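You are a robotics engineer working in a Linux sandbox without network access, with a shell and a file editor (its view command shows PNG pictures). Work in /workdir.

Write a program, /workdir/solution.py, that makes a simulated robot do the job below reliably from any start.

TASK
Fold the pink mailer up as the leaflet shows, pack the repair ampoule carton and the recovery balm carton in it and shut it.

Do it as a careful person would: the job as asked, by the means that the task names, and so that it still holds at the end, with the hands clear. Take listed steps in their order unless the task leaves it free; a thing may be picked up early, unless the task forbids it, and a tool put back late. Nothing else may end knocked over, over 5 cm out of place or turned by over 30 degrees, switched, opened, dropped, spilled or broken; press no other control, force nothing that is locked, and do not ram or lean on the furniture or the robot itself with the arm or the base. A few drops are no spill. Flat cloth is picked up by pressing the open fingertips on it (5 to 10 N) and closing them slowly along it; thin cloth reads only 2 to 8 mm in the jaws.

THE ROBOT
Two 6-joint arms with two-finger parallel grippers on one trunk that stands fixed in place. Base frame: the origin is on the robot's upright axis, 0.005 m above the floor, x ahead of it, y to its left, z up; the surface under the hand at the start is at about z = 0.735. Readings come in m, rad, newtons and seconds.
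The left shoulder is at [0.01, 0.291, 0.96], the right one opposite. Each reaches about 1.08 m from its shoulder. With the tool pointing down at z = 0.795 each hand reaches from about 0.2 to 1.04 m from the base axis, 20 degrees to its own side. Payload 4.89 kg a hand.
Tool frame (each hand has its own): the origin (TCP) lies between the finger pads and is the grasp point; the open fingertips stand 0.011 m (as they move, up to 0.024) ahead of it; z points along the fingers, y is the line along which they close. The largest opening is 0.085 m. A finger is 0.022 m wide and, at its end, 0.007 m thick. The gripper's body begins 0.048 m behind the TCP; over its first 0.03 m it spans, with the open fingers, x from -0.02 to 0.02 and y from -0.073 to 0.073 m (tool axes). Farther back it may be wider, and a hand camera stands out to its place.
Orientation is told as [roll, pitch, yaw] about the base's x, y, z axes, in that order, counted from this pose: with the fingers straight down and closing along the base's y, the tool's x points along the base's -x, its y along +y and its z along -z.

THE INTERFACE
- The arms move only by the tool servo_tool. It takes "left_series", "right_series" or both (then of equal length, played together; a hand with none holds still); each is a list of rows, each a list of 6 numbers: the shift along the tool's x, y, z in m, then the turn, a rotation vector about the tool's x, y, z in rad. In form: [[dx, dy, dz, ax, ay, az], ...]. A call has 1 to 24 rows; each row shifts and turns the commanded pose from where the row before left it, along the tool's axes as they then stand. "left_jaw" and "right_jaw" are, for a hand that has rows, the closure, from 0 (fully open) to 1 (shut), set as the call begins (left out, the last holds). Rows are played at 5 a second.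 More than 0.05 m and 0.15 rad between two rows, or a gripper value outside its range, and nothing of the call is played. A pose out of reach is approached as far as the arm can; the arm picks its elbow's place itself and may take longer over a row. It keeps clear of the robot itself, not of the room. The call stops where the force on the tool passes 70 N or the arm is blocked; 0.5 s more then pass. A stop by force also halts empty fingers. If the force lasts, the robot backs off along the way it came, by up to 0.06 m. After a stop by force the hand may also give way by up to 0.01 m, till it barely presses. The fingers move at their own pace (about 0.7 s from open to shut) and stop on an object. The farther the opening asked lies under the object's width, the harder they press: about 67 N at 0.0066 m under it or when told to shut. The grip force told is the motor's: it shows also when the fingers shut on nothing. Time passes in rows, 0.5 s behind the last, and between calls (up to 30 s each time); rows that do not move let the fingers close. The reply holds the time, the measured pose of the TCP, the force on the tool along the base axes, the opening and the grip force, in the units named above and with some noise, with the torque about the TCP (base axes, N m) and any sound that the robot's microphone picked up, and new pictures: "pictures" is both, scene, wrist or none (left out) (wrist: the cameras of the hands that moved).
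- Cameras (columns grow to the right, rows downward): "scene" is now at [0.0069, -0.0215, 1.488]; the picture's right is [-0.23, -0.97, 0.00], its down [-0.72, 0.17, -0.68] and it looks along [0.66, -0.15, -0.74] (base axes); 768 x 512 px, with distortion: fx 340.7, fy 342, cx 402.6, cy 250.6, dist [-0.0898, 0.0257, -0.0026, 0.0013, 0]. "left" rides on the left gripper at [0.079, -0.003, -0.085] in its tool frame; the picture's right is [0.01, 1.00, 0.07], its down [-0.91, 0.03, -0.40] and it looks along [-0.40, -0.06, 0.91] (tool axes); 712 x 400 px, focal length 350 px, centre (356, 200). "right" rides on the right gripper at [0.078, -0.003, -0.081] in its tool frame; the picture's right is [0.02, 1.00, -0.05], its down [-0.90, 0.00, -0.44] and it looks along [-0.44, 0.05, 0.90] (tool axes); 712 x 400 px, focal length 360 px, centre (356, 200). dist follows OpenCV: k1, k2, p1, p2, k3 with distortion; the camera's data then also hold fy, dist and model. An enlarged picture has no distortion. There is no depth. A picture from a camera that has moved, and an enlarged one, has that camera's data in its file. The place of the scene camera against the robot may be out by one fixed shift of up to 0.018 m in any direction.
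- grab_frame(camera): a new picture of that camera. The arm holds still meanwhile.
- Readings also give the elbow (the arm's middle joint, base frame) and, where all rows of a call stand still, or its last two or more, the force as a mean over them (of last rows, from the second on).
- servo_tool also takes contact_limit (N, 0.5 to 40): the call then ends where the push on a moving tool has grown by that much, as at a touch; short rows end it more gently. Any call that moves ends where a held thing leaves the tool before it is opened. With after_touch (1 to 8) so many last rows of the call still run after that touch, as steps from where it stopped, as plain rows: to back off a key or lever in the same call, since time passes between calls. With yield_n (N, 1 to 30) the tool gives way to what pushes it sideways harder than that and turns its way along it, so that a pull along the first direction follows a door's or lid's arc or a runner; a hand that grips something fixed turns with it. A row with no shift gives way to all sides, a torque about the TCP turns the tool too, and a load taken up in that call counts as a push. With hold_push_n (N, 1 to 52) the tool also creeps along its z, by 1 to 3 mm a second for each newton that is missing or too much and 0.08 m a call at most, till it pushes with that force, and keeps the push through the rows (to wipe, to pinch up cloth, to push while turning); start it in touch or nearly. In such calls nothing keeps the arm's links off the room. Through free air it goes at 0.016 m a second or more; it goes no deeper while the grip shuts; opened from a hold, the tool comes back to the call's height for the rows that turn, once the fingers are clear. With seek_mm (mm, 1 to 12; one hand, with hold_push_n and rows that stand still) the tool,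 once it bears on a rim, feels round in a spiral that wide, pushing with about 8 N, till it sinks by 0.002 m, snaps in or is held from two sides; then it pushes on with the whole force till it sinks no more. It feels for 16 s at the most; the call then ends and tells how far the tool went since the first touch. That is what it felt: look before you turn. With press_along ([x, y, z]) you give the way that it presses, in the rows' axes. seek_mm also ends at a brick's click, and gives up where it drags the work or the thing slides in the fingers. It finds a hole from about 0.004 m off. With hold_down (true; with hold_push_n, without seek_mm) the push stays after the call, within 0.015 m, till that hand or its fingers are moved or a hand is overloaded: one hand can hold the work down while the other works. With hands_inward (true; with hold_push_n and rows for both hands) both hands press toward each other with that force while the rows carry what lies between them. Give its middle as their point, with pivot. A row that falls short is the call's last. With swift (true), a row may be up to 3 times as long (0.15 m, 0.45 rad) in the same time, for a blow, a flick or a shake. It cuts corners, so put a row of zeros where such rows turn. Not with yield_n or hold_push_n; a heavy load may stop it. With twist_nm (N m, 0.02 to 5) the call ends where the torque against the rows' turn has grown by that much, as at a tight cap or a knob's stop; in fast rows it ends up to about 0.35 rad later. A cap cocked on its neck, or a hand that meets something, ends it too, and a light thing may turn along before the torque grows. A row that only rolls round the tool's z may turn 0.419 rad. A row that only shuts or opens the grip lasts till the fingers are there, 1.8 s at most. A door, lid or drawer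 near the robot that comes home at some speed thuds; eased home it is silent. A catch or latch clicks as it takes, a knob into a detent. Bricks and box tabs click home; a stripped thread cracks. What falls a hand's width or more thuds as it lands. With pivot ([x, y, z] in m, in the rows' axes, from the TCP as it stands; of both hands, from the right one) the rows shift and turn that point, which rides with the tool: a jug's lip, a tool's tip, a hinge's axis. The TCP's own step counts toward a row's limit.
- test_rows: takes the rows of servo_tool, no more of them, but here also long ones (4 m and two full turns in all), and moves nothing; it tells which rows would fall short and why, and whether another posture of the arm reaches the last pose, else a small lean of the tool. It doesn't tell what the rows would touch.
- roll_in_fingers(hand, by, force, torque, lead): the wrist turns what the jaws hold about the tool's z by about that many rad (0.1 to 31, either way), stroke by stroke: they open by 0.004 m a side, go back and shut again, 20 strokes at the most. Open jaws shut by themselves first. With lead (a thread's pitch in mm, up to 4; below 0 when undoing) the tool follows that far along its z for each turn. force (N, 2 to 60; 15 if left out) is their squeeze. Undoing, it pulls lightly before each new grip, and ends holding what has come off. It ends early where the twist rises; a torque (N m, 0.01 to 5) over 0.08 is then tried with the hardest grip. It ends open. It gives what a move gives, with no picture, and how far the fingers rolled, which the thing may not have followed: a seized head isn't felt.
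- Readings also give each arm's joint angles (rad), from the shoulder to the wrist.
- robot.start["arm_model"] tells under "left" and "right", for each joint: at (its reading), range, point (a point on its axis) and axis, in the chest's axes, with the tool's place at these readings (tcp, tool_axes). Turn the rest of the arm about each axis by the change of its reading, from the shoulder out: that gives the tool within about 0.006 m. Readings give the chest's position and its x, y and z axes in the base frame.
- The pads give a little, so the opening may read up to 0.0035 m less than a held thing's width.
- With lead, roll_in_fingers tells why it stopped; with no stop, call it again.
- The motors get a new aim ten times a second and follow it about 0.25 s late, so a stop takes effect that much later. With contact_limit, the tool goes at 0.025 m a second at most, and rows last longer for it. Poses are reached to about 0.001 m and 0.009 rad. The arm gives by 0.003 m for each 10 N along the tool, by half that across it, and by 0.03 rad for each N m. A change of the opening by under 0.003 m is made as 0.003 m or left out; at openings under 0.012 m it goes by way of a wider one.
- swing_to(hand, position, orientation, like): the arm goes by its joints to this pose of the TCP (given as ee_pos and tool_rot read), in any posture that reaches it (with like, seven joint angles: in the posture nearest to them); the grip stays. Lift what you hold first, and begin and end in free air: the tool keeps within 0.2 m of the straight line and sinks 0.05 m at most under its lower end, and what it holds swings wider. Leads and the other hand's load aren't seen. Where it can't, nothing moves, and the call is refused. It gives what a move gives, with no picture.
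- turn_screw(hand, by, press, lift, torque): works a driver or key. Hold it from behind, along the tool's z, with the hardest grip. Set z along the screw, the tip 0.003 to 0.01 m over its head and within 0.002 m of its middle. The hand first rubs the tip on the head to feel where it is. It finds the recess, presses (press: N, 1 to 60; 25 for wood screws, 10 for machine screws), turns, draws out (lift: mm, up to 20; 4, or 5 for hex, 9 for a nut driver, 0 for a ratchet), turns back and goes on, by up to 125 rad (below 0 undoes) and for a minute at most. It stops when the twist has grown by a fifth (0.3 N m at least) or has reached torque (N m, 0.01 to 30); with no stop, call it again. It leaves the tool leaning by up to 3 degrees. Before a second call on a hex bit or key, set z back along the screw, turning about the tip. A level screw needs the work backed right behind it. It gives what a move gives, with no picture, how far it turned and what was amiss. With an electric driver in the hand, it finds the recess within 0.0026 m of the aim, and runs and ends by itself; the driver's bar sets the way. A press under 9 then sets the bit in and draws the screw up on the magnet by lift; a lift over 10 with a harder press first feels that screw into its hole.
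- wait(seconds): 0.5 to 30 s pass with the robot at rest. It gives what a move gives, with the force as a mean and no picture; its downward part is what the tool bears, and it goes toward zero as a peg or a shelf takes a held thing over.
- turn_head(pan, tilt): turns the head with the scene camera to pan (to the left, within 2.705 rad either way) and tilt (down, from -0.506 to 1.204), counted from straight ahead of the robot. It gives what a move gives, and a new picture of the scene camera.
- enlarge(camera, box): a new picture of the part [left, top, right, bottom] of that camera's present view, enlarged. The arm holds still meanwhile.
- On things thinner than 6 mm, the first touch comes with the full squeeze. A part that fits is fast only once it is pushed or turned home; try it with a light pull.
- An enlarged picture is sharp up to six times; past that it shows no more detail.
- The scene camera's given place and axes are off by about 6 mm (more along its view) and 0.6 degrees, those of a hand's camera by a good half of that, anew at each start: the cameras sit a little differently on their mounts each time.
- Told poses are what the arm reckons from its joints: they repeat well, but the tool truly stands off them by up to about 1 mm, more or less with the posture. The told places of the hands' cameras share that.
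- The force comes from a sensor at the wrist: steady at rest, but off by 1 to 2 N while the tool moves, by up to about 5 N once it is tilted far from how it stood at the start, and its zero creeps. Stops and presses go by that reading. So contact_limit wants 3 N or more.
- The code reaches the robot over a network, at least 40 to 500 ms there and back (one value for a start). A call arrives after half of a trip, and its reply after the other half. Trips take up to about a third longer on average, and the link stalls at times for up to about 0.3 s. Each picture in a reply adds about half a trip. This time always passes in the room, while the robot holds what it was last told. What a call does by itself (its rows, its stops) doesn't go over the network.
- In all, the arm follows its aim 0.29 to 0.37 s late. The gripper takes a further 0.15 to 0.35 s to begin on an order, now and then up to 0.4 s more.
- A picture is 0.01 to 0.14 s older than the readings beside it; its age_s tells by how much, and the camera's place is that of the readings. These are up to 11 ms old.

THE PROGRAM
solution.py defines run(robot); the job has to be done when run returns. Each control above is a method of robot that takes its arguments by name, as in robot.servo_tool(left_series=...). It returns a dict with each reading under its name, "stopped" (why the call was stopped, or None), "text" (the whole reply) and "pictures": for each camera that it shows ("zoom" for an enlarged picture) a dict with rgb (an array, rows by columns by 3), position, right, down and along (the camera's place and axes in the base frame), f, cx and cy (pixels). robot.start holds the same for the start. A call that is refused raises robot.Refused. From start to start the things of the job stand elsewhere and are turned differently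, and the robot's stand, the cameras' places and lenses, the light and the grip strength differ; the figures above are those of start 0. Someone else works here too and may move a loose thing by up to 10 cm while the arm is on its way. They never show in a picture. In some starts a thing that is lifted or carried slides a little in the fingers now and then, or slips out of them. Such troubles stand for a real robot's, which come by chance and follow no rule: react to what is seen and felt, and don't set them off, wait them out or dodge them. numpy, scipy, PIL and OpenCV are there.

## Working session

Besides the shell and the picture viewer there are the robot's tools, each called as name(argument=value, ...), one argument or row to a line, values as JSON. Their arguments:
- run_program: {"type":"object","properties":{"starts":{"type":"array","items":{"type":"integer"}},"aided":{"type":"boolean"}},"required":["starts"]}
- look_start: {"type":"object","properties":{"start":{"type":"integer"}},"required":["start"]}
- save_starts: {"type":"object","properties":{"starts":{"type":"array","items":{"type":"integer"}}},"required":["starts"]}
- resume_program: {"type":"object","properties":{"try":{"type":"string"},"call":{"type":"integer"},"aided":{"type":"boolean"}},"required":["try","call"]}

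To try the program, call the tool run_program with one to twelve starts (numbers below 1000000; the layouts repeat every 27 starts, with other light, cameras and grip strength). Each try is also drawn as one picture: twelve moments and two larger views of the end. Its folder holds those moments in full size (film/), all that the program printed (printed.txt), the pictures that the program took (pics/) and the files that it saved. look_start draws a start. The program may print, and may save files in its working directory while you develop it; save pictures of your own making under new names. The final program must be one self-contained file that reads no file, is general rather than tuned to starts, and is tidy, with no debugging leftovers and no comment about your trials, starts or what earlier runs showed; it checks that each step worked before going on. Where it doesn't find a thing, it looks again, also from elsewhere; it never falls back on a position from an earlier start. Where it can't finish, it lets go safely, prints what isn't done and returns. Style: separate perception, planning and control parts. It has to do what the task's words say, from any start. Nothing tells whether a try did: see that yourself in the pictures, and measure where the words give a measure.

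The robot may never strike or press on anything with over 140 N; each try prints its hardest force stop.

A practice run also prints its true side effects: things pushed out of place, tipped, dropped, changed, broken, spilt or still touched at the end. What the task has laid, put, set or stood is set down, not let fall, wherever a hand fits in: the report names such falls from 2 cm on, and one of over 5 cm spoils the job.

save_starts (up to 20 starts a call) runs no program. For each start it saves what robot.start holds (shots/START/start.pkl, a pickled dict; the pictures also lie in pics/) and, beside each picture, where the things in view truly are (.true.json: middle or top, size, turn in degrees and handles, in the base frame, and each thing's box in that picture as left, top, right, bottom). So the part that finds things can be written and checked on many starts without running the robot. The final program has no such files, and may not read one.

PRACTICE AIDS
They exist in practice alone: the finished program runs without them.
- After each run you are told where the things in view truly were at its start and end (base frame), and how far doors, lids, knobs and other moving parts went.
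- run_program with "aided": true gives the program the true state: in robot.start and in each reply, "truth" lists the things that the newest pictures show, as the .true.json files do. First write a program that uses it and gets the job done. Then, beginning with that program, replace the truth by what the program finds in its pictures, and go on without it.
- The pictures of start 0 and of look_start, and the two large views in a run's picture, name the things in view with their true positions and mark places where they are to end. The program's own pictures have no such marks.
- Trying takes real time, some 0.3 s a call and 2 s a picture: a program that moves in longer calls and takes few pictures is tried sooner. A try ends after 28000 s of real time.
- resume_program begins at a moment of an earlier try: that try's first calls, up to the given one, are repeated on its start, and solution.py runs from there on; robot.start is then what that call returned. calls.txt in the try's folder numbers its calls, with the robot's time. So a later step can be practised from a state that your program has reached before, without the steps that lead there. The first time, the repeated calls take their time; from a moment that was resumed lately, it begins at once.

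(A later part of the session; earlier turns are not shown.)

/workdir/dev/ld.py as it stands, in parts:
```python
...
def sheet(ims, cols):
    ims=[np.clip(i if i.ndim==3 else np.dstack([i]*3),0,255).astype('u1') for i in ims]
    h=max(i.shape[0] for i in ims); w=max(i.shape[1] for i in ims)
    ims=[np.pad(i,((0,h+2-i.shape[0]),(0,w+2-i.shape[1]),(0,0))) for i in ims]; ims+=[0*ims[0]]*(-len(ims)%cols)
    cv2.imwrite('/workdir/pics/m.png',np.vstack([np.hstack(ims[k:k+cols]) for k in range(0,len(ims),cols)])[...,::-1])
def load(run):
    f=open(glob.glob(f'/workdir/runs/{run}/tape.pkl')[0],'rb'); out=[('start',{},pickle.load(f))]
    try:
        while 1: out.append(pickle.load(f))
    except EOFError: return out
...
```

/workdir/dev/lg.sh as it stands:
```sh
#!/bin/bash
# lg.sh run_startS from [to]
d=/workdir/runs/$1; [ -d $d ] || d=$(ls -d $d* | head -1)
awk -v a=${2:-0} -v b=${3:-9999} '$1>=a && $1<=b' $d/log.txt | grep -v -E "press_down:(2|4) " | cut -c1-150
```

run_program(
  starts=[29,33,34,35,36,37,38,57],
  aided=true,
)

```text
start 29: the program ran to its end; ended at 633 s after 289 calls; force stops 0; side effects: none; picture: runs/067_start29/film.png
truly, at the start (base frame, m): pink mailer middle [0.715, -0.109, 0.75], turned -99.0 degrees; repair ampoule carton middle [0.79, 0.272, 0.758], turned -100.0 degrees; pink mailer inside top [0.719, -0.11, 0.752], turned -99.0 degrees; recovery balm carton middle [0.767, -0.42, 0.758], turned -106.0 degrees; pink mailer right front ear middle [0.614, -0.206, 0.75], turned to -0.0 degrees (shut 90.0, open 0.0); pink mailer right inner wall middle [0.685, -0.298, 0.75], turned to 0.0 degrees (shut 90.0, open 0.0); pink mailer right wall top middle [0.69, -0.264, 0.75], turned to 0.0 degrees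 (shut 90.0, open 0.0); pink mailer right outer wall middle [0.696, -0.23, 0.75], turned to -0.0 degrees (shut 90.0, open 0.0); pink mailer front wall middle [0.631, -0.096, 0.75], turned to 0.0 degrees (shut 90.0, open 0.0); pink mailer left front ear middle [0.649, 0.014, 0.75], turned to -0.0 degrees (shut 90.0, open 0.0); pink mailer right back ear middle [0.781, -0.232, 0.75], turned to 0.0 degrees (shut 90.0, open 0.0); pink mailer left inner wall middle [0.745, 0.08, 0.75], turned to 0.0 degrees (shut 90.0, open 0.0); pink mailer left wall top middle [0.739, 0.047, 0.75], turned to 0.0 degrees (shut 90.0, open 0.0); pink mailer left outer wall middle [0.734, 0.012, 0.75], turned to -0.0 degrees (shut 90.0, open 0.0); pink mailer back wall middle [0.799, -0.122, 0.75], turned to -0.0 degrees (shut 90.0, open 0.0); pink mailer right lid wing middle [0.866, -0.237, 0.75], turned to 0.0 degrees (shut 90.0, open 0.0)
truly, at the end (base frame, m): pink mailer middle [0.654, -0.01, 0.75], turned -95.0 degrees; repair ampoule carton middle [0.667, 0.022, 0.761], turned -95.0 degrees; pink mailer inside top [0.658, -0.011, 0.752], turned -95.0 degrees; pink mailer left wall top middle [0.661, 0.077, 0.813], turned to 93.7 degrees (shut 90.0, open 0.0); pink mailer right wall top middle [0.647, -0.098, 0.813], turned to 92.9 degrees (shut 90.0, open 0.0); pink mailer left outer wall middle [0.662, 0.08, 0.782], turned to 89.6 degrees (shut 90.0, open 0.0); pink mailer right front ear middle [0.617, -0.095, 0.781], turned to 89.5 degrees (shut 90.0, open 0.0); pink mailer right outer wall middle [0.647, -0.101, 0.782], turned to 89.6 degrees (shut 90.0, open 0.0); pink mailer left inner wall middle [0.661, 0.073, 0.782], turned to 85.7 degrees (shut 90.0, open 0.0); pink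 mailer right inner wall middle [0.647, -0.094, 0.782], turned to 86.4 degrees (shut 90.0, open 0.0); pink mailer left lid wing middle [0.662, 0.066, 0.788], turned to 96.6 degrees (shut 90.0, open 0.0); pink mailer right lid wing middle [0.649, -0.087, 0.788], turned to 97.1 degrees (shut 90.0, open 0.0); pink mailer right back ear middle [0.677, -0.1, 0.78], turned to 89.5 degrees (shut 90.0, open 0.0); pink mailer lid middle [0.655, -0.01, 0.811], turned to 91.5 degrees (shut 90.0, open 0.0); pink mailer front wall middle [0.6, -0.006, 0.782], turned to 89.3 degrees (shut 90.0, open 0.0); pink mailer tuck flap middle [0.603, -0.006, 0.781], turned to 88.1 degrees (shut 90.0, open 0.0)
truly, parts that move: pink mailer right front ear turns from 90 (shut) to 0 (open) degrees: -0 at the start, -0 to 142.1 on the way, 89.5 at the end; pink mailer right inner wall turns from 90 (shut) to 0 (open) degrees: 0 at the start, 0 to 108.6 on the way, 86.4 at the end; pink mailer right wall top turns from 90 (shut) to 0 (open) degrees: 0 at the start, 0 to 99.6 on the way, 92.9 at the end; pink mailer right outer wall turns from 90 (shut) to 0 (open) degrees: -0 at the start, -0.1 to 92.9 on the way, 89.6 at the end; pink mailer front wall turns from 90 (shut) to 0 (open) degrees: 0 at the start, -3.3 to 90.4 on the way, 89.3 at the end; pink mailer left front ear turns from 90 (shut) to 0 (open) degrees: -0 at the start, -0 to 141.4 on the way, 89.5 at the end; pink mailer right back ear turns from 90 (shut) to 0 (open) degrees: 0 at the start, 0 to 139.2 on the way, 89.5 at the end; pink mailer left inner wall turns from 90 (shut) to 0 (open) degrees: 0 at the start, 0 to 102.6 on the way, 85.7 at the end
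Trouble trying to pack the recovery balm carton: the recovery balm carton is no longer where it was
at call 195
The mailer is folded, packed and shut.

start 33: the program ran to its end; ended at 626 s after 276 calls; force stops 0; side effects: none; picture: runs/067_start33/film.png
truly, at the start (base frame, m): pink mailer middle [0.687, -0.269, 0.733], turned -80.0 degrees; repair ampoule carton middle [0.77, 0.078, 0.742], turned -132.0 degrees; pink mailer inside top [0.691, -0.269, 0.735], turned -80.0 degrees; recovery balm carton middle [0.671, -0.535, 0.74], turned -112.0 degrees; pink mailer right front ear middle [0.624, -0.394, 0.733], turned to -0.0 degrees (shut 90.0, open 0.0); pink mailer left inner wall middle [0.653, -0.081, 0.733], turned to 0.0 degrees (shut 90.0, open 0.0); pink mailer right inner wall middle [0.721, -0.458, 0.733], turned to 0.0 degrees (shut 90.0, open 0.0); blue plug middle [0.691, -0.744, 0.738], turned 67.0 degrees; pink mailer right wall top middle [0.715, -0.424, 0.733], turned to 0.0 degrees (shut 90.0, open 0.0); pink mailer left wall top middle [0.659, -0.114, 0.733], turned to 0.0 degrees (shut 90.0, open 0.0); yellow plug middle [0.72, -0.734, 0.738], turned 68.0 degrees; blue plug middle [0.685, -0.769, 0.738], turned 67.0 degrees; pink mailer right outer wall middle [0.708, -0.39, 0.733], turned to -0.0 degrees (shut 90.0, open 0.0); red plug middle [0.748, -0.725, 0.738], turned -89.0 degrees; pink mailer left outer wall middle [0.665, -0.149, 0.733], turned to -0.0 degrees (shut 90.0, open 0.0); yellow plug middle [0.705, -0.791, 0.738], turned -76.0 degrees
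truly, at the end (base frame, m): pink mailer middle [0.64, -0.19, 0.733], turned -92.0 degrees; repair ampoule carton middle [0.645, -0.157, 0.745], turned -92.0 degrees; pink mailer inside top [0.644, -0.19, 0.735], turned -92.0 degrees; pink mailer left wall top middle [0.642, -0.102, 0.796], turned to 92.9 degrees (shut 90.0, open 0.0); pink mailer right wall top middle [0.637, -0.277, 0.796], turned to 86.4 degrees (shut 90.0, open 0.0); pink mailer left front ear middle [0.612, -0.101, 0.764], turned to 89.5 degrees (shut 90.0, open 0.0); pink mailer left outer wall middle [0.643, -0.099, 0.765], turned to 89.6 degrees (shut 90.0, open 0.0); pink mailer right outer wall middle [0.637, -0.281, 0.765], turned to 89.6 degrees (shut 90.0, open 0.0); pink mailer left inner wall middle [0.642, -0.106, 0.765], turned to 86.5 degrees (shut 90.0, open 0.0); pink mailer left lid wing middle [0.643, -0.112, 0.771], turned to 93.4 degrees (shut 90.0, open 0.0); pink mailer right inner wall middle [0.638, -0.273, 0.766], turned to 92.9 degrees (shut 90.0, open 0.0); pink mailer right lid wing middle [0.639, -0.267, 0.771], turned to 95.8 degrees (shut 90.0, open 0.0); pink mailer right back ear middle [0.667, -0.278, 0.763], turned to 89.5 degrees (shut 90.0, open 0.0); blue plug middle [0.691, -0.744, 0.738], turned 67.0 degrees; pink mailer lid middle [0.64, -0.19, 0.794], turned to 91.4 degrees (shut 90.0, open 0.0); yellow plug middle [0.72, -0.734, 0.738], turned 68.0 degrees
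truly, parts that move: pink mailer right front ear turns from 90 (shut) to 0 (open) degrees: -0 at the start, -0 to 140.7 on the way, 89.5 at the end; pink mailer left inner wall turns from 90 (shut) to 0 (open) degrees: 0 at the start, 0 to 109.6 on the way, 86.5 at the end; pink mailer right inner wall turns from 90 (shut) to 0 (open) degrees: 0 at the start, 0 to 109.6 on the way, 92.9 at the end; pink mailer right wall top turns from 90 (shut) to 0 (open) degrees: 0 at the start, 0 to 99.6 on the way, 86.4 at the end; pink mailer left wall top turns from 90 (shut) to 0 (open) degrees: 0 at the start, 0 to 99.5 on the way, 92.9 at the end; pink mailer right outer wall turns from 90 (shut) to 0 (open) degrees: -0 at the start, -0.1 to 91.4 on the way, 89.6 at the end; pink mailer left outer wall turns from 90 (shut) to 0 (open) degrees: -0 at the start, -0 to 93.7 on the way, 89.6 at the end; pink mailer left front ear turns from 90 (shut) to 0 (open) degrees: -0 at the start, -0 to 145.1 on the way, 89.5 at the end
The mailer is folded, packed and shut.

start 34: the program ran to its end; ended at 620 s after 275 calls; force stops 0; side effects: none; picture: runs/067_start34/film.png
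truly, at the start (base frame, m): pink mailer middle [0.713, -0.043, 0.735], turned -119.0 degrees; repair ampoule carton middle [0.824, 0.283, 0.743], turned -72.0 degrees; pink mailer inside top [0.716, -0.045, 0.736], turned -119.0 degrees; recovery balm carton middle [0.73, -0.323, 0.743], turned -127.0 degrees; pink mailer right inner wall middle [0.619, -0.21, 0.735], turned to 0.0 degrees (shut 90.0, open 0.0); pink mailer right wall top middle [0.636, -0.181, 0.735], turned to 0.0 degrees (shut 90.0, open 0.0); pink mailer right outer wall middle [0.653, -0.15, 0.735], turned to -0.0 degrees (shut 90.0, open 0.0); pink mailer right front ear middle [0.585, -0.099, 0.735], turned to -0.0 degrees (shut 90.0, open 0.0); pink mailer right back ear middle [0.732, -0.181, 0.735], turned to 0.0 degrees (shut 90.0, open 0.0); pink mailer left front ear middle [0.693, 0.095, 0.735], turned to -0.0 degrees (shut 90.0, open 0.0); pink mailer left inner wall middle [0.806, 0.124, 0.735], turned to 0.0 degrees (shut 90.0, open 0.0); pink mailer left wall top middle [0.789, 0.094, 0.735], turned to 0.0 degrees (shut 90.0, open 0.0); pink mailer left outer wall middle [0.772, 0.064, 0.735], turned to -0.0 degrees (shut 90.0, open 0.0); pink mailer right lid wing middle [0.811, -0.216, 0.735], turned to 0.0 degrees (shut 90.0, open 0.0); pink mailer front wall middle [0.638, -0.002, 0.735], turned to 0.0 degrees (shut 90.0, open 0.0); pink mailer back wall middle [0.787, -0.085, 0.735], turned to -0.0 degrees (shut 90.0, open 0.0)
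truly, at the end (base frame, m): pink mailer middle [0.681, 0.014, 0.735], turned -91.0 degrees; pink mailer right wall top middle [0.68, -0.074, 0.798], turned to 91.9 degrees (shut 90.0, open 0.0); pink mailer left wall top middle [0.683, 0.102, 0.797], turned to 93.8 degrees (shut 90.0, open 0.0); pink mailer right front ear middle [0.65, -0.073, 0.765], turned to 89.5 degrees (shut 90.0, open 0.0); pink mailer right outer wall middle [0.68, -0.077, 0.766], turned to 89.6 degrees (shut 90.0, open 0.0); pink mailer left front ear middle [0.652, 0.102, 0.765], turned to 89.5 degrees (shut 90.0, open 0.0); pink mailer left outer wall middle [0.683, 0.105, 0.766], turned to 89.6 degrees (shut 90.0, open 0.0); pink mailer right inner wall middle [0.68, -0.07, 0.766], turned to 87.5 degrees (shut 90.0, open 0.0); pink mailer right lid wing middle [0.681, -0.063, 0.772], turned to 96.3 degrees (shut 90.0, open 0.0); pink mailer left inner wall middle [0.683, 0.098, 0.766], turned to 85.6 degrees (shut 90.0, open 0.0); pink mailer left lid wing middle [0.684, 0.091, 0.772], turned to 96.4 degrees (shut 90.0, open 0.0); pink mailer lid middle [0.682, 0.014, 0.795], turned to 91.3 degrees (shut 90.0, open 0.0); pink mailer front wall middle [0.627, 0.015, 0.766], turned to 89.2 degrees (shut 90.0, open 0.0); pink mailer tuck flap middle [0.63, 0.015, 0.765], turned to 88.3 degrees (shut 90.0, open 0.0); pink mailer back wall middle [0.735, 0.013, 0.766], turned to 91.2 degrees (shut 90.0, open 0.0); blue plug middle [0.846, -0.531, 0.739], turned 80.0 degrees
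truly, parts that move: pink mailer right inner wall turns from 90 (shut) to 0 (open) degrees: 0 at the start, 0 to 99.9 on the way, 87.5 at the end; pink mailer right wall top turns from 90 (shut) to 0 (open) degrees: 0 at the start, 0 to 99.2 on the way, 91.9 at the end; pink mailer right outer wall turns from 90 (shut) to 0 (open) degrees: -0 at the start, -0 to 92.3 on the way, 89.6 at the end; pink mailer right front ear turns from 90 (shut) to 0 (open) degrees: -0 at the start, -0 to 141.4 on the way, 89.5 at the end; pink mailer right back ear turns from 90 (shut) to 0 (open) degrees: 0 at the start, 0 to 140.5 on the way, 89.5 at the end; pink mailer left front ear turns from 90 (shut) to 0 (open) degrees: -0 at the start, -0 to 142.8 on the way, 89.5 at the end; pink mailer left inner wall turns from 90 (shut) to 0 (open) degrees: 0 at the start, 0 to 106.6 on the way, 85.6 at the end; pink mailer left wall top turns from 90 (shut) to 0 (open) degrees: 0 at the start, 0 to 99.1 on the way, 93.8 at the end
The mailer is folded, packed and shut.

start 35: the program ran to its end; ended at 591 s after 264 calls; force stops 0; side effects: none; picture: runs/067_start35/film.png
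truly, at the start (base frame, m): pink mailer middle [0.702, -0.077, 0.74], turned -111.0 degrees; repair ampoule carton middle [0.835, 0.183, 0.748], turned -113.0 degrees; pink mailer inside top [0.706, -0.079, 0.742], turned -111.0 degrees; recovery balm carton middle [0.66, -0.506, 0.748], turned -105.0 degrees; pink mailer right inner wall middle [0.632, -0.256, 0.74], turned to 0.0 degrees (shut 90.0, open 0.0); pink mailer right wall top middle [0.644, -0.224, 0.74], turned to 0.0 degrees (shut 90.0, open 0.0); pink mailer right outer wall middle [0.657, -0.191, 0.74], turned to -0.0 degrees (shut 90.0, open 0.0); pink mailer right front ear middle [0.583, -0.15, 0.74], turned to -0.0 degrees (shut 90.0, open 0.0); pink mailer left front ear middle [0.664, 0.057, 0.74], turned to -0.0 degrees (shut 90.0, open 0.0); pink mailer right back ear middle [0.74, -0.212, 0.74], turned to 0.0 degrees (shut 90.0, open 0.0); pink mailer left inner wall middle [0.772, 0.101, 0.74], turned to 0.0 degrees (shut 90.0, open 0.0); pink mailer left wall top middle [0.76, 0.069, 0.74], turned to 0.0 degrees (shut 90.0, open 0.0); pink mailer left outer wall middle [0.747, 0.037, 0.74], turned to -0.0 degrees (shut 90.0, open 0.0); pink mailer right lid wing middle [0.822, -0.235, 0.74], turned to 0.0 degrees (shut 90.0, open 0.0); pink mailer front wall middle [0.623, -0.046, 0.74], turned to 0.0 degrees (shut 90.0, open 0.0); blue plug middle [0.704, -0.658, 0.745], turned 73.0 degrees
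truly, at the end (base frame, m): pink mailer middle [0.658, -0.061, 0.74], turned -102.0 degrees; repair ampoule carton middle [0.672, -0.028, 0.751], turned -101.0 degrees; pink mailer inside top [0.662, -0.062, 0.742], turned -102.0 degrees; recovery balm carton middle [0.658, -0.096, 0.751], turned -102.0 degrees; pink mailer right lid wing middle [0.665, -0.167, 0.849], turned to 13.1 degrees (shut 90.0, open 0.0); pink mailer right wall top middle [0.641, -0.147, 0.803], turned to 90.7 degrees (shut 90.0, open 0.0); pink mailer left lid wing middle [0.685, 0.012, 0.842], turned to 95.4 degrees (shut 90.0, open 0.0); pink mailer left wall top middle [0.676, 0.025, 0.804], turned to 78.5 degrees (shut 90.0, open 0.0); pink mailer right front ear middle [0.611, -0.141, 0.77], turned to 89.5 degrees (shut 90.0, open 0.0); pink mailer right outer wall middle [0.64, -0.15, 0.772], turned to 89.6 degrees (shut 90.0, open 0.0); pink mailer right inner wall middle [0.641, -0.143, 0.772], turned to 88.6 degrees (shut 90.0, open 0.0); pink mailer right back ear middle [0.67, -0.153, 0.77], turned to 89.5 degrees (shut 90.0, open 0.0); pink mailer left outer wall middle [0.677, 0.028, 0.772], turned to 89.7 degrees (shut 90.0, open 0.0); pink mailer left inner wall middle [0.675, 0.021, 0.773], turned to 100.7 degrees (shut 90.0, open 0.0); pink mailer tuck flap middle [0.646, -0.058, 0.912], turned to 38.0 degrees (shut 90.0, open 0.0); pink mailer lid middle [0.69, -0.068, 0.851], turned to 23.1 degrees (shut 90.0, open 0.0)
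truly, parts that move: pink mailer right inner wall turns from 90 (shut) to 0 (open) degrees: 0 at the start, 0 to 100.8 on the way, 88.6 at the end; pink mailer right wall top turns from 90 (shut) to 0 (open) degrees: 0 at the start, 0 to 99.6 on the way, 90.7 at the end; pink mailer right outer wall turns from 90 (shut) to 0 (open) degrees: -0 at the start, -0.3 to 91.7 on the way, 89.6 at the end; pink mailer right front ear turns from 90 (shut) to 0 (open) degrees: -0 at the start, -0 to 139.4 on the way, 89.5 at the end; pink mailer left front ear turns from 90 (shut) to 0 (open) degrees: -0 at the start, -0 to 147.2 on the way, 89.5 at the end; pink mailer right back ear turns from 90 (shut) to 0 (open) degrees: 0 at the start, 0 to 139.3 on the way, 89.5 at the end; pink mailer left inner wall turns from 90 (shut) to 0 (open) degrees: 0 at the start, 0 to 109.8 on the way, 100.7 at the end; pink mailer left wall top turns from 90 (shut) to 0 (open) degrees: 0 at the start, 0 to 99.2 on the way, 78.5 at the end
Trouble trying to fold the lid's right wing: the mailer is not to be seen as expected
at call 252
Trouble trying to fold the lid's right wing: the mailer is not to be seen as expected
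at call 256
Trouble trying to fold the lid's right wing: the mailer is not to be seen as expected
at call 260
Trouble trying to fold the lid's right wing: the mailer is not to be seen as expected
at call 264

start 36: the program ran to its end; ended at 614 s after 279 calls; force stops 0; side effects: none; picture: runs/067_start36/film.png
truly, at the start (base frame, m): pink mailer middle [0.78, -0.109, 0.746], turned -114.0 degrees; repair ampoule carton middle [0.922, 0.192, 0.755], turned -93.0 degrees; pink mailer inside top [0.784, -0.111, 0.748], turned -114.0 degrees; recovery balm carton middle [0.737, -0.469, 0.755], turned -89.0 degrees; pink mailer right inner wall middle [0.703, -0.285, 0.746], turned to 0.0 degrees (shut 90.0, open 0.0); pink mailer right wall top middle [0.717, -0.253, 0.746], turned to 0.0 degrees (shut 90.0, open 0.0); pink mailer right front ear middle [0.658, -0.177, 0.746], turned to -0.0 degrees (shut 90.0, open 0.0); pink mailer right outer wall middle [0.731, -0.221, 0.746], turned to -0.0 degrees (shut 90.0, open 0.0); pink mailer right back ear middle [0.812, -0.245, 0.746], turned to 0.0 degrees (shut 90.0, open 0.0); pink mailer front wall middle [0.702, -0.075, 0.746], turned to 0.0 degrees (shut 90.0, open 0.0); pink mailer right lid wing middle [0.894, -0.272, 0.746], turned to 0.0 degrees (shut 90.0, open 0.0); pink mailer back wall middle [0.858, -0.144, 0.746], turned to -0.0 degrees (shut 90.0, open 0.0)
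truly, at the end (base frame, m): pink mailer middle [0.716, -0.034, 0.746], turned -94.0 degrees; repair ampoule carton middle [0.722, 0.0, 0.758], turned -94.0 degrees; pink mailer inside top [0.72, -0.034, 0.748], turned -94.0 degrees; pink mailer left wall top middle [0.722, 0.053, 0.809], turned to 93.2 degrees (shut 90.0, open 0.0); pink mailer right wall top middle [0.709, -0.122, 0.809], turned to 91.5 degrees (shut 90.0, open 0.0); pink mailer left outer wall middle [0.722, 0.057, 0.778], turned to 89.6 degrees (shut 90.0, open 0.0); pink mailer right front ear middle [0.679, -0.119, 0.776], turned to 89.5 degrees (shut 90.0, open 0.0); pink mailer right outer wall middle [0.709, -0.125, 0.778], turned to 89.6 degrees (shut 90.0, open 0.0); pink mailer left inner wall middle [0.722, 0.05, 0.778], turned to 86.2 degrees (shut 90.0, open 0.0); pink mailer left lid wing middle [0.723, 0.043, 0.784], turned to 94.8 degrees (shut 90.0, open 0.0); pink mailer right inner wall middle [0.71, -0.118, 0.778], turned to 87.8 degrees (shut 90.0, open 0.0); pink mailer right lid wing middle [0.711, -0.111, 0.784], turned to 95.8 degrees (shut 90.0, open 0.0); pink mailer right back ear middle [0.739, -0.124, 0.776], turned to 89.5 degrees (shut 90.0, open 0.0); pink mailer lid middle [0.716, -0.034, 0.807], turned to 91.5 degrees (shut 90.0, open 0.0); pink mailer front wall middle [0.661, -0.03, 0.777], turned to 89.3 degrees (shut 90.0, open 0.0); pink mailer tuck flap middle [0.664, -0.03, 0.776], turned to 88.1 degrees (shut 90.0, open 0.0)
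truly, parts that move: pink mailer right inner wall turns from 90 (shut) to 0 (open) degrees: 0 at the start, 0 to 99.2 on the way, 87.8 at the end; pink mailer right wall top turns from 90 (shut) to 0 (open) degrees: 0 at the start, 0 to 99.6 on the way, 91.5 at the end; pink mailer right front ear turns from 90 (shut) to 0 (open) degrees: -0 at the start, -0 to 144.4 on the way, 89.5 at the end; pink mailer right outer wall turns from 90 (shut) to 0 (open) degrees: -0 at the start, -0.1 to 92.4 on the way, 89.6 at the end; pink mailer right back ear turns from 90 (shut) to 0 (open) degrees: 0 at the start, 0 to 139.1 on the way, 89.5 at the end; pink mailer front wall turns from 90 (shut) to 0 (open) degrees: 0 at the start, -3.2 to 91.3 on the way, 89.3 at the end; pink mailer right lid wing turns from 90 (shut) to 0 (open) degrees: 0 at the start, -2.1 to 170.1 on the way, 95.8 at the end; pink mailer back wall turns from 90 (shut) to 0 (open) degrees: -0 at the start, -0.4 to 102.7 on the way, 91.1 at the end
The mailer is folded, packed and shut.

start 37: the program ran to its end; ended at 593 s after 283 calls; force stops 0; side effects: none; picture: runs/067_start37/film.png
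truly, at the start (base frame, m): pink mailer middle [0.757, -0.015, 0.736], turned -84.0 degrees; repair ampoule carton middle [0.885, 0.3, 0.745], turned -120.0 degrees; pink mailer inside top [0.761, -0.015, 0.738], turned -84.0 degrees; recovery balm carton middle [0.8, -0.387, 0.744], turned -98.0 degrees; pink mailer right front ear middle [0.685, -0.135, 0.736], turned to -0.0 degrees (shut 90.0, open 0.0); pink mailer left inner wall middle [0.737, 0.175, 0.736], turned to 0.0 degrees (shut 90.0, open 0.0); pink mailer right inner wall middle [0.778, -0.206, 0.736], turned to 0.0 degrees (shut 90.0, open 0.0); pink mailer right wall top middle [0.774, -0.172, 0.736], turned to 0.0 degrees (shut 90.0, open 0.0); pink mailer left wall top middle [0.741, 0.141, 0.736], turned to 0.0 degrees (shut 90.0, open 0.0); pink mailer right outer wall middle [0.77, -0.137, 0.736], turned to -0.0 degrees (shut 90.0, open 0.0); pink mailer front wall middle [0.673, -0.024, 0.736], turned to 0.0 degrees (shut 90.0, open 0.0); pink mailer left outer wall middle [0.744, 0.107, 0.736], turned to -0.0 degrees (shut 90.0, open 0.0); pink mailer left front ear middle [0.662, 0.087, 0.736], turned to -0.0 degrees (shut 90.0, open 0.0); pink mailer left back ear middle [0.829, 0.104, 0.736], turned to 0.0 degrees (shut 90.0, open 0.0); pink mailer right back ear middle [0.853, -0.117, 0.736], turned to 0.0 degrees (shut 90.0, open 0.0); pink mailer left lid wing middle [0.915, 0.105, 0.736], turned to 0.0 degrees (shut 90.0, open 0.0)
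truly, at the end (base frame, m): pink mailer middle [0.719, 0.008, 0.736], turned -95.0 degrees; repair ampoule carton middle [0.729, 0.042, 0.748], turned -95.0 degrees; pink mailer inside top [0.723, 0.008, 0.738], turned -95.0 degrees; pink mailer left wall top middle [0.727, 0.095, 0.799], turned to 90.3 degrees (shut 90.0, open 0.0); pink mailer right wall top middle [0.712, -0.079, 0.799], turned to 93.1 degrees (shut 90.0, open 0.0); pink mailer left outer wall middle [0.727, 0.099, 0.768], turned to 89.6 degrees (shut 90.0, open 0.0); pink mailer right front ear middle [0.682, -0.077, 0.767], turned to 89.5 degrees (shut 90.0, open 0.0); pink mailer right outer wall middle [0.712, -0.083, 0.768], turned to 89.6 degrees (shut 90.0, open 0.0); pink mailer left inner wall middle [0.726, 0.092, 0.768], turned to 89.1 degrees (shut 90.0, open 0.0); pink mailer left lid wing middle [0.727, 0.085, 0.774], turned to 94.6 degrees (shut 90.0, open 0.0); pink mailer right inner wall middle [0.712, -0.076, 0.768], turned to 86.2 degrees (shut 90.0, open 0.0); pink mailer right lid wing middle [0.714, -0.07, 0.774], turned to 94.4 degrees (shut 90.0, open 0.0); pink mailer right back ear middle [0.742, -0.082, 0.766], turned to 89.5 degrees (shut 90.0, open 0.0); pink mailer lid middle [0.72, 0.008, 0.797], turned to 91.4 degrees (shut 90.0, open 0.0); pink mailer front wall middle [0.665, 0.013, 0.768], turned to 89.3 degrees (shut 90.0, open 0.0); pink mailer tuck flap middle [0.668, 0.012, 0.767], turned to 88.1 degrees (shut 90.0, open 0.0)
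truly, parts that move: pink mailer right front ear turns from 90 (shut) to 0 (open) degrees: -0 at the start, -0 to 140.6 on the way, 89.5 at the end; pink mailer left inner wall turns from 90 (shut) to 0 (open) degrees: 0 at the start, 0 to 109.4 on the way, 89.1 at the end; pink mailer right inner wall turns from 90 (shut) to 0 (open) degrees: 0 at the start, 0 to 110.4 on the way, 86.2 at the end; pink mailer right wall top turns from 90 (shut) to 0 (open) degrees: 0 at the start, 0 to 99.5 on the way, 93.1 at the end; pink mailer left wall top turns from 90 (shut) to 0 (open) degrees: 0 at the start, 0 to 99.6 on the way, 90.3 at the end; pink mailer right outer wall turns from 90 (shut) to 0 (open) degrees: -0 at the start, -0.3 to 92.1 on the way, 89.6 at the end; pink mailer front wall turns from 90 (shut) to 0 (open) degrees: 0 at the start, -3 to 91.2 on the way, 89.3 at the end; pink mailer left outer wall turns from 90 (shut) to 0 (open) degrees: -0 at the start, -0 to 92.8 on the way, 89.6 at the end
The mailer is folded, packed and shut.

start 38: the program ran to its end; ended at 475 s after 222 calls; force stops 0; side effects: none; picture: runs/067_start38/film.png
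truly, at the start (base frame, m): pink mailer middle [0.668, 0.162, 0.75], turned -51.0 degrees; repair ampoule carton middle [0.653, 0.434, 0.758], turned -43.0 degrees; pink mailer inside top [0.671, 0.165, 0.752], turned -51.0 degrees; recovery balm carton middle [0.777, -0.161, 0.758], turned -92.0 degrees; pink mailer left lid wing middle [0.734, 0.349, 0.75], turned to 0.0 degrees (shut 90.0, open 0.0); pink mailer left back ear middle [0.663, 0.302, 0.75], turned to 0.0 degrees (shut 90.0, open 0.0); pink mailer left inner wall middle [0.547, 0.311, 0.75], turned to 0.0 degrees (shut 90.0, open 0.0); pink mailer right front ear middle [0.673, 0.023, 0.75], turned to -0.0 degrees (shut 90.0, open 0.0); pink mailer left wall top middle [0.568, 0.284, 0.75], turned to 0.0 degrees (shut 90.0, open 0.0); pink mailer left outer wall middle [0.59, 0.257, 0.75], turned to -0.0 degrees (shut 90.0, open 0.0); pink mailer front wall middle [0.601, 0.109, 0.75], turned to 0.0 degrees (shut 90.0, open 0.0); pink mailer lid middle [0.799, 0.269, 0.75], turned to -0.0 degrees (shut 90.0, open 0.0); pink mailer back wall middle [0.734, 0.216, 0.75], turned to -0.0 degrees (shut 90.0, open 0.0); pink mailer right outer wall middle [0.745, 0.067, 0.75], turned to -0.0 degrees (shut 90.0, open 0.0); pink mailer tuck flap middle [0.861, 0.32, 0.75], turned to -0.0 degrees (shut 90.0, open 0.0); pink mailer right wall top middle [0.767, 0.04, 0.75], turned to 0.0 degrees (shut 90.0, open 0.0)
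truly, at the end (base frame, m): pink mailer middle [0.63, 0.106, 0.75], turned -88.0 degrees; repair ampoule carton middle [0.593, 0.336, 0.758], turned -86.0 degrees; pink mailer inside top [0.634, 0.106, 0.752], turned -88.0 degrees; recovery balm carton middle [0.777, -0.161, 0.758], turned -92.0 degrees; pink mailer left wall top middle [0.627, 0.194, 0.813], turned to 91.4 degrees (shut 90.0, open 0.0); pink mailer left lid wing middle [0.683, 0.211, 0.866], turned to -0.8 degrees (shut 90.0, open 0.0); pink mailer left outer wall middle [0.627, 0.197, 0.782], turned to 89.6 degrees (shut 90.0, open 0.0); pink mailer left inner wall middle [0.627, 0.19, 0.782], turned to 87.9 degrees (shut 90.0, open 0.0); pink mailer left back ear middle [0.657, 0.195, 0.781], turned to 89.5 degrees (shut 90.0, open 0.0); pink mailer front wall middle [0.576, 0.104, 0.781], turned to 90.0 degrees (shut 90.0, open 0.0); pink mailer lid middle [0.686, 0.108, 0.866], turned to -1.1 degrees (shut 90.0, open 0.0); pink mailer back wall middle [0.684, 0.108, 0.782], turned to 89.3 degrees (shut 90.0, open 0.0); pink mailer right lid wing middle [0.691, 0.005, 0.866], turned to -1.5 degrees (shut 90.0, open 0.0); pink mailer tuck flap middle [0.688, 0.108, 0.946], turned to 1.1 degrees (shut 90.0, open 0.0); pink mailer right wall top middle [0.633, 0.018, 0.814], turned to 85.2 degrees (shut 90.0, open 0.0); pink mailer right outer wall middle [0.633, 0.015, 0.782], turned to 89.6 degrees (shut 90.0, open 0.0)
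truly, parts that move: pink mailer left lid wing turns from 90 (shut) to 0 (open) degrees: 0 at the start, -0.9 to 13.2 on the way, -0.8 at the end; pink mailer left back ear turns from 90 (shut) to 0 (open) degrees: 0 at the start, 0 to 142.6 on the way, 89.5 at the end; pink mailer left inner wall turns from 90 (shut) to 0 (open) degrees: 0 at the start, 0 to 108.9 on the way, 87.9 at the end; pink mailer right front ear turns from 90 (shut) to 0 (open) degrees: -0 at the start, -0 to 144.9 on the way, 89.5 at the end; pink mailer left wall top turns from 90 (shut) to 0 (open) degrees: 0 at the start, 0 to 99.2 on the way, 91.4 at the end; pink mailer left outer wall turns from 90 (shut) to 0 (open) degrees: -0 at the start, -0.1 to 93 on the way, 89.6 at the end; pink mailer front wall turns from 90 (shut) to 0 (open) degrees: 0 at the start, -3.3 to 90.2 on the way, 90 at the end; pink mailer lid turns from 90 (shut) to 0 (open) degrees: -0 at the start, -1.8 to 7.7 on the way, -1.1 at the end
Trouble trying to pack the repair ampoule carton: the fingers did not get round the repair ampoule carton
at call 182
Trouble trying to pack the repair ampoule carton: the fingers did not get round the repair ampoule carton
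at call 194
Trouble trying to pack the repair ampoule carton: the fingers did not get round the repair ampoule carton
at call 206
Trouble trying to pack the repair ampoule carton: a move stopped in row 12 (left hand): the held thing left the tool; the commanded pose is now the measured one
at call 222

start 57: the program ran to its end; ended at 469 s after 228 calls; force stops 0; side effects: none; picture: runs/067_start57/film.png
truly, at the start (base frame, m): pink mailer middle [0.779, 0.139, 0.746], turned -48.0 degrees; repair ampoule carton middle [0.829, 0.451, 0.754], turned -64.0 degrees; pink mailer inside top [0.782, 0.141, 0.747], turned -48.0 degrees; recovery balm carton middle [0.928, -0.174, 0.754], turned -89.0 degrees; pink mailer left inner wall middle [0.651, 0.28, 0.746], turned to 0.0 degrees (shut 90.0, open 0.0); pink mailer left wall top middle [0.674, 0.255, 0.746], turned to 0.0 degrees (shut 90.0, open 0.0); pink mailer left back ear middle [0.767, 0.278, 0.746], turned to 0.0 degrees (shut 90.0, open 0.0); pink mailer left lid wing middle [0.836, 0.329, 0.746], turned to 0.0 degrees (shut 90.0, open 0.0); pink mailer left outer wall middle [0.697, 0.229, 0.746], turned to -0.0 degrees (shut 90.0, open 0.0); pink mailer front wall middle [0.716, 0.081, 0.746], turned to 0.0 degrees (shut 90.0, open 0.0); pink mailer left front ear middle [0.642, 0.164, 0.746], turned to -0.0 degrees (shut 90.0, open 0.0); pink mailer right front ear middle [0.792, 0.0, 0.746], turned to -0.0 degrees (shut 90.0, open 0.0)
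truly, at the end (base frame, m): pink mailer middle [0.742, 0.079, 0.746], turned -82.0 degrees; repair ampoule carton middle [0.745, 0.113, 0.757], turned -81.0 degrees; pink mailer inside top [0.746, 0.079, 0.747], turned -82.0 degrees; recovery balm carton middle [0.928, -0.174, 0.754], turned -89.0 degrees; pink mailer right lid wing middle [0.813, -0.015, 0.861], turned to -1.5 degrees (shut 90.0, open 0.0); green plug middle [1.066, -0.307, 0.751], turned -80.0 degrees; red plug middle [1.043, -0.326, 0.751], turned -74.0 degrees; orange plug middle [1.089, -0.288, 0.751], turned 95.0 degrees; yellow plug middle [1.02, -0.345, 0.751], turned 95.0 degrees; blue plug middle [0.997, -0.364, 0.751], turned 94.0 degrees; pink mailer left lid wing middle [0.784, 0.189, 0.861], turned to -0.0 degrees (shut 90.0, open 0.0); pink mailer right back ear middle [0.785, -0.003, 0.776], turned to 89.5 degrees (shut 90.0, open 0.0); blue plug middle [1.0, -0.39, 0.751], turned 92.0 degrees; pink mailer right wall top middle [0.755, -0.008, 0.809], turned to 86.2 degrees (shut 90.0, open 0.0); pink mailer left wall top middle [0.73, 0.166, 0.809], turned to 90.2 degrees (shut 90.0, open 0.0); pink mailer right outer wall middle [0.755, -0.011, 0.777], turned to 89.6 degrees (shut 90.0, open 0.0)
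truly, parts that move: pink mailer left inner wall turns from 90 (shut) to 0 (open) degrees: 0 at the start, 0 to 109.2 on the way, 89.2 at the end; pink mailer left wall top turns from 90 (shut) to 0 (open) degrees: 0 at the start, 0 to 99.2 on the way, 90.2 at the end; pink mailer left back ear turns from 90 (shut) to 0 (open) degrees: 0 at the start, 0 to 143.5 on the way, 89.5 at the end; pink mailer left lid wing turns from 90 (shut) to 0 (open) degrees: 0 at the start, 0 to 7.7 on the way, -0 at the end; pink mailer left outer wall turns from 90 (shut) to 0 (open) degrees: -0 at the start, -0.1 to 92.4 on the way, 89.6 at the end; pink mailer front wall turns from 90 (shut) to 0 (open) degrees: 0 at the start, -2.9 to 90.4 on the way, 90 at the end; pink mailer left front ear turns from 90 (shut) to 0 (open) degrees: -0 at the start, -0 to 142.1 on the way, 89.5 at the end; pink mailer right front ear turns from 90 (shut) to 0 (open) degrees: -0 at the start, -0 to 148.3 on the way, 89.5 at the end
Trouble trying to pack the recovery balm carton: the recovery balm carton is no longer where it was
at call 201
Trouble trying to pack the recovery balm carton: the recovery balm carton is no longer where it was
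at call 210
Trouble trying to pack the recovery balm carton: the recovery balm carton is no longer where it was
at call 219
Trouble trying to pack the recovery balm carton: the recovery balm carton is no longer where it was
at call 228
```

```bash
cd /workdir/dev; ./lg.sh 067_start35 205 256; echo; ./lg.sh 067_start38 172 222; echo; ./lg.sh 067_start57 190 212
```

```text
205 LOOK   @1,-1,0 y0.1
207 fold_tuck:3 l-1,-1,0 w0 r0,1,2 w30  @1,-1,0 y0.1 
208 fold_tuck:5 r0,0,2 w30  @0,-1,0 y0.3 
209 pinch:1 r0,1,2 w3 L=0 RWg=0 @0,1,0 y-0.5 
210 fold_tuck:7 l0,-1,0 w0 TF=48 @-1,2,0 y-0.3 
211 fold_tuck:7 l0,-1,0 w0  @-1,2,0 y-0.3 
212 fold_tuck:8 r0,1,2 w30  @0,1,0 y-0.0 
213 fold_tuck:9 r0,1,2 w30  @0,1,0 y-0.1 
214 park:6 l0,0,0 w0 r-1,1,1 w30  @0,1,0 y0.1 
215 LOOK rwing:1 tuck:50  @1,-1,0 y0.6
216 hold:8 r-1,1,3 w30  @0,-1,0 y0.6 
217 hold:9 r-1,1,3 w30  @0,-1,0 y0.6 
218 pinch:1 r-1,1,3 w3  @1,2,0 y-0.5 
219 fold_wing:4 l-1,-1,0 w71  @1,2,0 y-0.5 
220 fold_wing:6 l-2,-1,0 w71 LWg=139 @1,3,0 y-0.4 
221 fold_wing:7 l-2,1,-1 w30 LWg=144 @1,2,1 y-0.4 
222 fold_wing:8 l-2,1,0 w8 LWg=172 @1,1,0 y-0.4 
223 fold_wing:9 l-1,-1,0 w70 LWg=127 @1,2,0 y-0.4 
224 fold_wing:10 l0,-1,0 w70 LWg=91 @1,2,0 y-0.2 
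225 fold_wing:6 l-1,-1,-1 w70 LWg=138 @2,2,0 y-0.4 
226 fold_wing:7 l-1,0,-1 w31 LWg=143 @1,2,0 y-0.4 
227 fold_wing:8 l-1,-1,0 w10 LWg=170 @1,2,0 y-0.4 
228 fold_wing:9 l-1,-1,-1 w70 LWg=127 @1,2,0 y-0.4 
229 fold_wing:10 l0,-1,0 w70 LWg=95 @2,2,0 y-0.5 
230 fold_wing:11 l0,-1,-1 w70  @1,2,0 y-0.3 
231 park:6 l0,0,0 w70  @1,2,0 y-0.2 
232 LOOK lwing:95  @0,-1,0 y-0.0
233 hold:8 l1,-8,11 w30 r-4,7,2 w3 L=14 @2,2,1 y-1.2 t1 
234 hold:9 l1,-18,24 w30 r-3,14,0 w6 FW=84 LIW=90 LWg=91 LWT=90 @7,12,1 y-6.1 t1 
235 pinch:1 l1,-1,22 w5 LIW=98 LWg=96 LWT=82 RIW=98 RWT=82 @6,9,2 y-3.7 t1 
236 let_go:3 l0,-3,19 w5 r0,1,2 w30 LIW=100 LWT=79 RWT=79 @6,9,1 y-3.4 t1 
237 park:6 l0,-2,21 w4 r-1,0,1 w30 BW=82 LWg=101 L=44 TF=37 @6,11,4 y-2.5 t2 
238 fold_wing:4 l-1,-2,21 w4 r0,1,2 w70  @6,10,4 y-3.1 t2 
239 fold_wing:6 l-22,-1,15 w4 r26,2,12 w75 RIW=101 RWg=32 @-7,15,3 y1.4 t2 
240 fold_wing:7 l-12,5,16 w4 r15,-4,13 w36 FW=87 LWg=119 L=49 RWg=25 @-10,12,0 y5.5 
241 fold_wing:8 l-9,8,15 w6 r9,-10,16 w35  @-10,13,0 y6.9 
242 fold_wing:9 l-3,-1,17 w3 r1,1,6 w72 L=44 RWg=7 @0,4,0 y0.9 
243 fold_wing:10 l-2,-2,18 w3 r-2,3,4 w70 FW=90 @3,2,0 y-0.1 
244 fold_wing:6 l-2,-2,17 w3 r1,2,3 w70 LWg=122 RWg=14 RWT=91 @2,2,0 y-0.1 
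245 fold_wing:7 l-3,-4,17 w3 r0,4,3 w30  @2,2,2 y-0.1 t2 
246 fold_wing:8 l-2,-2,17 w3 r0,1,2 w10 LWg=117 L=33 RIW=89 @2,2,0 y-0.1 
247 fold_wing:9 l-2,-3,17 w3 r0,3,4 w70 LWg=125 L=44 @2,1,1 y-0.1 t1 
248 fold_wing:10 l-1,-2,16 w3 r-1,1,2 w70 LWg=117 L=34 @2,1,0 y-0.1 
249 fold_wing:11 l-2,-2,17 w3 r-1,1,3 w70 BW=91 LWg=112 L=27 @2,1,0 y-0.2 
250 park:6 l0,-1,17 w3 r-1,0,1 w70  @2,1,0 y-0.2 
252 LOOK rwing:95  @2,1,0 y-0.2
252 TROUBLE the mailer is not to be seen as expected
253 withdraw:9 l0,-1,-1 w19 r-1,0,1 w85  @4,6,0 y-1.7 
254 park:6 l0,0,0 w19 r0,0,1 w85 LWg=95 @8,7,0 y-2.1 
256 LOOK back:89 front:90  @8,7,0 y-2.1
256 TROUBLE the mailer is not to be seen as expected

172 park:6 l0,0,-1 w30 r0,0,-2 w0  @-1,0,0 y-0.0 
173 LOOK lid:-1 rfrontear:89 rbackear:89 router:87 rtop:89 rinner:89  @0,0,0 y0.1
174 seek_carton:2 l0,0,-1 w85 r0,0,-2 w85  @0,0,0 y0.1 
177 park:6 r0,0,-2 w85  @0,0,0 y0.1 
178 pick_up:5 l0,0,0 w85  @0,0,0 y0.1 
180 pick_up:13 l-1,-1,0 w34  @0,0,0 y0.1 
182 pick_up:18 l0,0,1 w34  @0,0,0 y0.1 !STOP row 4 (left hand): the force on the tool changed by as much
182 TROUBLE the fingers did not get round the repair ampoule carton
183 withdraw:9 l-1,0,0 w50 r0,0,-1 w85  @0,0,0 y0.1 
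184 park:6 l0,0,-2 w50 r0,-1,-1 w85  @0,0,0 y0.1 
185 LOOK back:89 front:87  @0,0,0 y0.1
186 seek_carton:2 l0,1,-2 w85 r0,0,-1 w85  @0,0,0 y0.1 
189 park:6 r0,0,-1 w85  @0,0,0 y0.1 
190 pick_up:5 l0,-1,0 w85  @0,0,0 y0.1 
192 pick_up:13 l-1,0,0 w34  @0,0,0 y0.1 
194 pick_up:18 l0,0,0 w34  @0,0,0 y0.1 !STOP row 4 (left hand): the force on the tool changed by as much
194 TROUBLE the fingers did not get round the repair ampoule carton
195 withdraw:9 l0,0,0 w50 r0,0,-2 w85  @0,0,0 y0.1 
196 park:6 l0,1,-1 w50 r0,0,-1 w85  @0,0,0 y0.1 
197 LOOK back:89 front:88  @0,0,0 y0.2
198 seek_carton:2 l0,0,-1 w85 r0,0,-2 w85  @0,0,0 y0.2 
201 park:6 r0,0,-2 w85  @0,0,0 y0.2 
202 pick_up:5 l-1,-1,0 w85  @0,0,0 y0.2 
204 pick_up:13 l-1,0,0 w34  @0,0,0 y0.2 
206 pick_up:18 l0,-1,0 w34  @0,0,0 y0.2 !STOP row 4 (left hand): the force on the tool changed by as much
206 TROUBLE the fingers did not get round the repair ampoule carton
207 withdraw:9 l-1,-1,-1 w50 r0,0,-2 w85  @0,0,0 y0.2 
208 park:6 l0,1,-2 w50 r0,0,-1 w85  @0,0,0 y0.2 
209 LOOK back:89 front:87  @0,0,0 y0.1
210 seek_carton:2 l0,0,-1 w85 r0,0,-1 w85  @0,0,0 y0.1 
213 park:6 r0,0,-1 w85  @0,0,0 y0.1 
214 pick_up:5 l-1,0,0 w85  @0,0,0 y0.1 
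216 pick_up:13 l-1,-1,0 w69  @0,0,0 y0.1 
218 pick_up:18 l0,0,0 w69  @0,0,0 y0.1 
219 grip_gently:3 l0,0,0 w50  @0,0,0 y0.1 
220 grip_gently:3 l0,0,0 w46  @0,0,0 y0.1 
221 grip_gently:3 l0,0,2 w44  @0,0,0 y0.1 
222 pack:15 l-1,0,0 w41  @0,0,0 y0.1 !STOP row 12 (left hand): the held thing left the tool; the comma
222 TROUBLE a move stopped in row 12 (left hand): the held thing left the tool; the commanded pose is now the measured one

190 pack:20 l0,0,0 w43  @0,5,0 y-0.8 !STOP row 16 (left hand): the force on the tool changed by as muc
191 pack:26 l0,0,1 w49  @0,5,0 y-0.8 
192 pack:27 l-1,0,-1 w49  @0,5,0 y-0.6 
193 park:6 l0,0,0 w49 r0,0,1 w85  @0,5,0 y-1.1 
194 LOOK   @-1,-1,0 y-0.6
196 seek_carton:2 l0,-1,0 w85 r0,0,1 w85  @-1,-1,0 y-0.6 
199 park:6 l0,0,0 w85  @-1,-1,0 y-0.6 
200 pick_up:5 r0,-1,0 w85  @-1,-1,0 y-0.6 
201 TROUBLE the recovery balm carton is no longer where it was
202 withdraw:9 l0,0,0 w85 r-1,0,0 w85  @-1,-1,0 y-0.6 
203 park:6 l0,0,0 w85 r0,0,1 w85  @-1,-1,0 y-0.6 
204 LOOK back:88 front:87  @-1,-1,0 y-0.5
205 seek_carton:2 l-1,-2,-1 w85 r0,0,0 w85  @-1,-1,0 y-0.5 
208 park:6 l0,-1,-1 w85  @-1,-1,0 y-0.5 
209 pick_up:5 r0,-1,0 w85  @-1,-1,0 y-0.5 
210 TROUBLE the recovery balm carton is no longer where it was
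211 withdraw:9 l-1,0,1 w85 r-1,0,0 w85  @-1,-1,0 y-0.5 
212 park:6 l0,0,0 w85 r0,0,1 w85  @-1,-1,0 y-0.5 
```

```bash
cd /workdir/dev; cat > /tmp/a.py <<'E'
import sys; sys.path.insert(0,'/workdir/dev')
from ld import *
def pic(T,i): return list(T[i][2]['pictures'].values())[0]['rgb']
A=load('067_start35'); B=load('067_start38'); C=load('067_start57')
sheet([pic(A,232),pic(A,251),pic(B,179),pic(C,201)],2)
E
python3 /tmp/a.py
```

```text
(no output)
```

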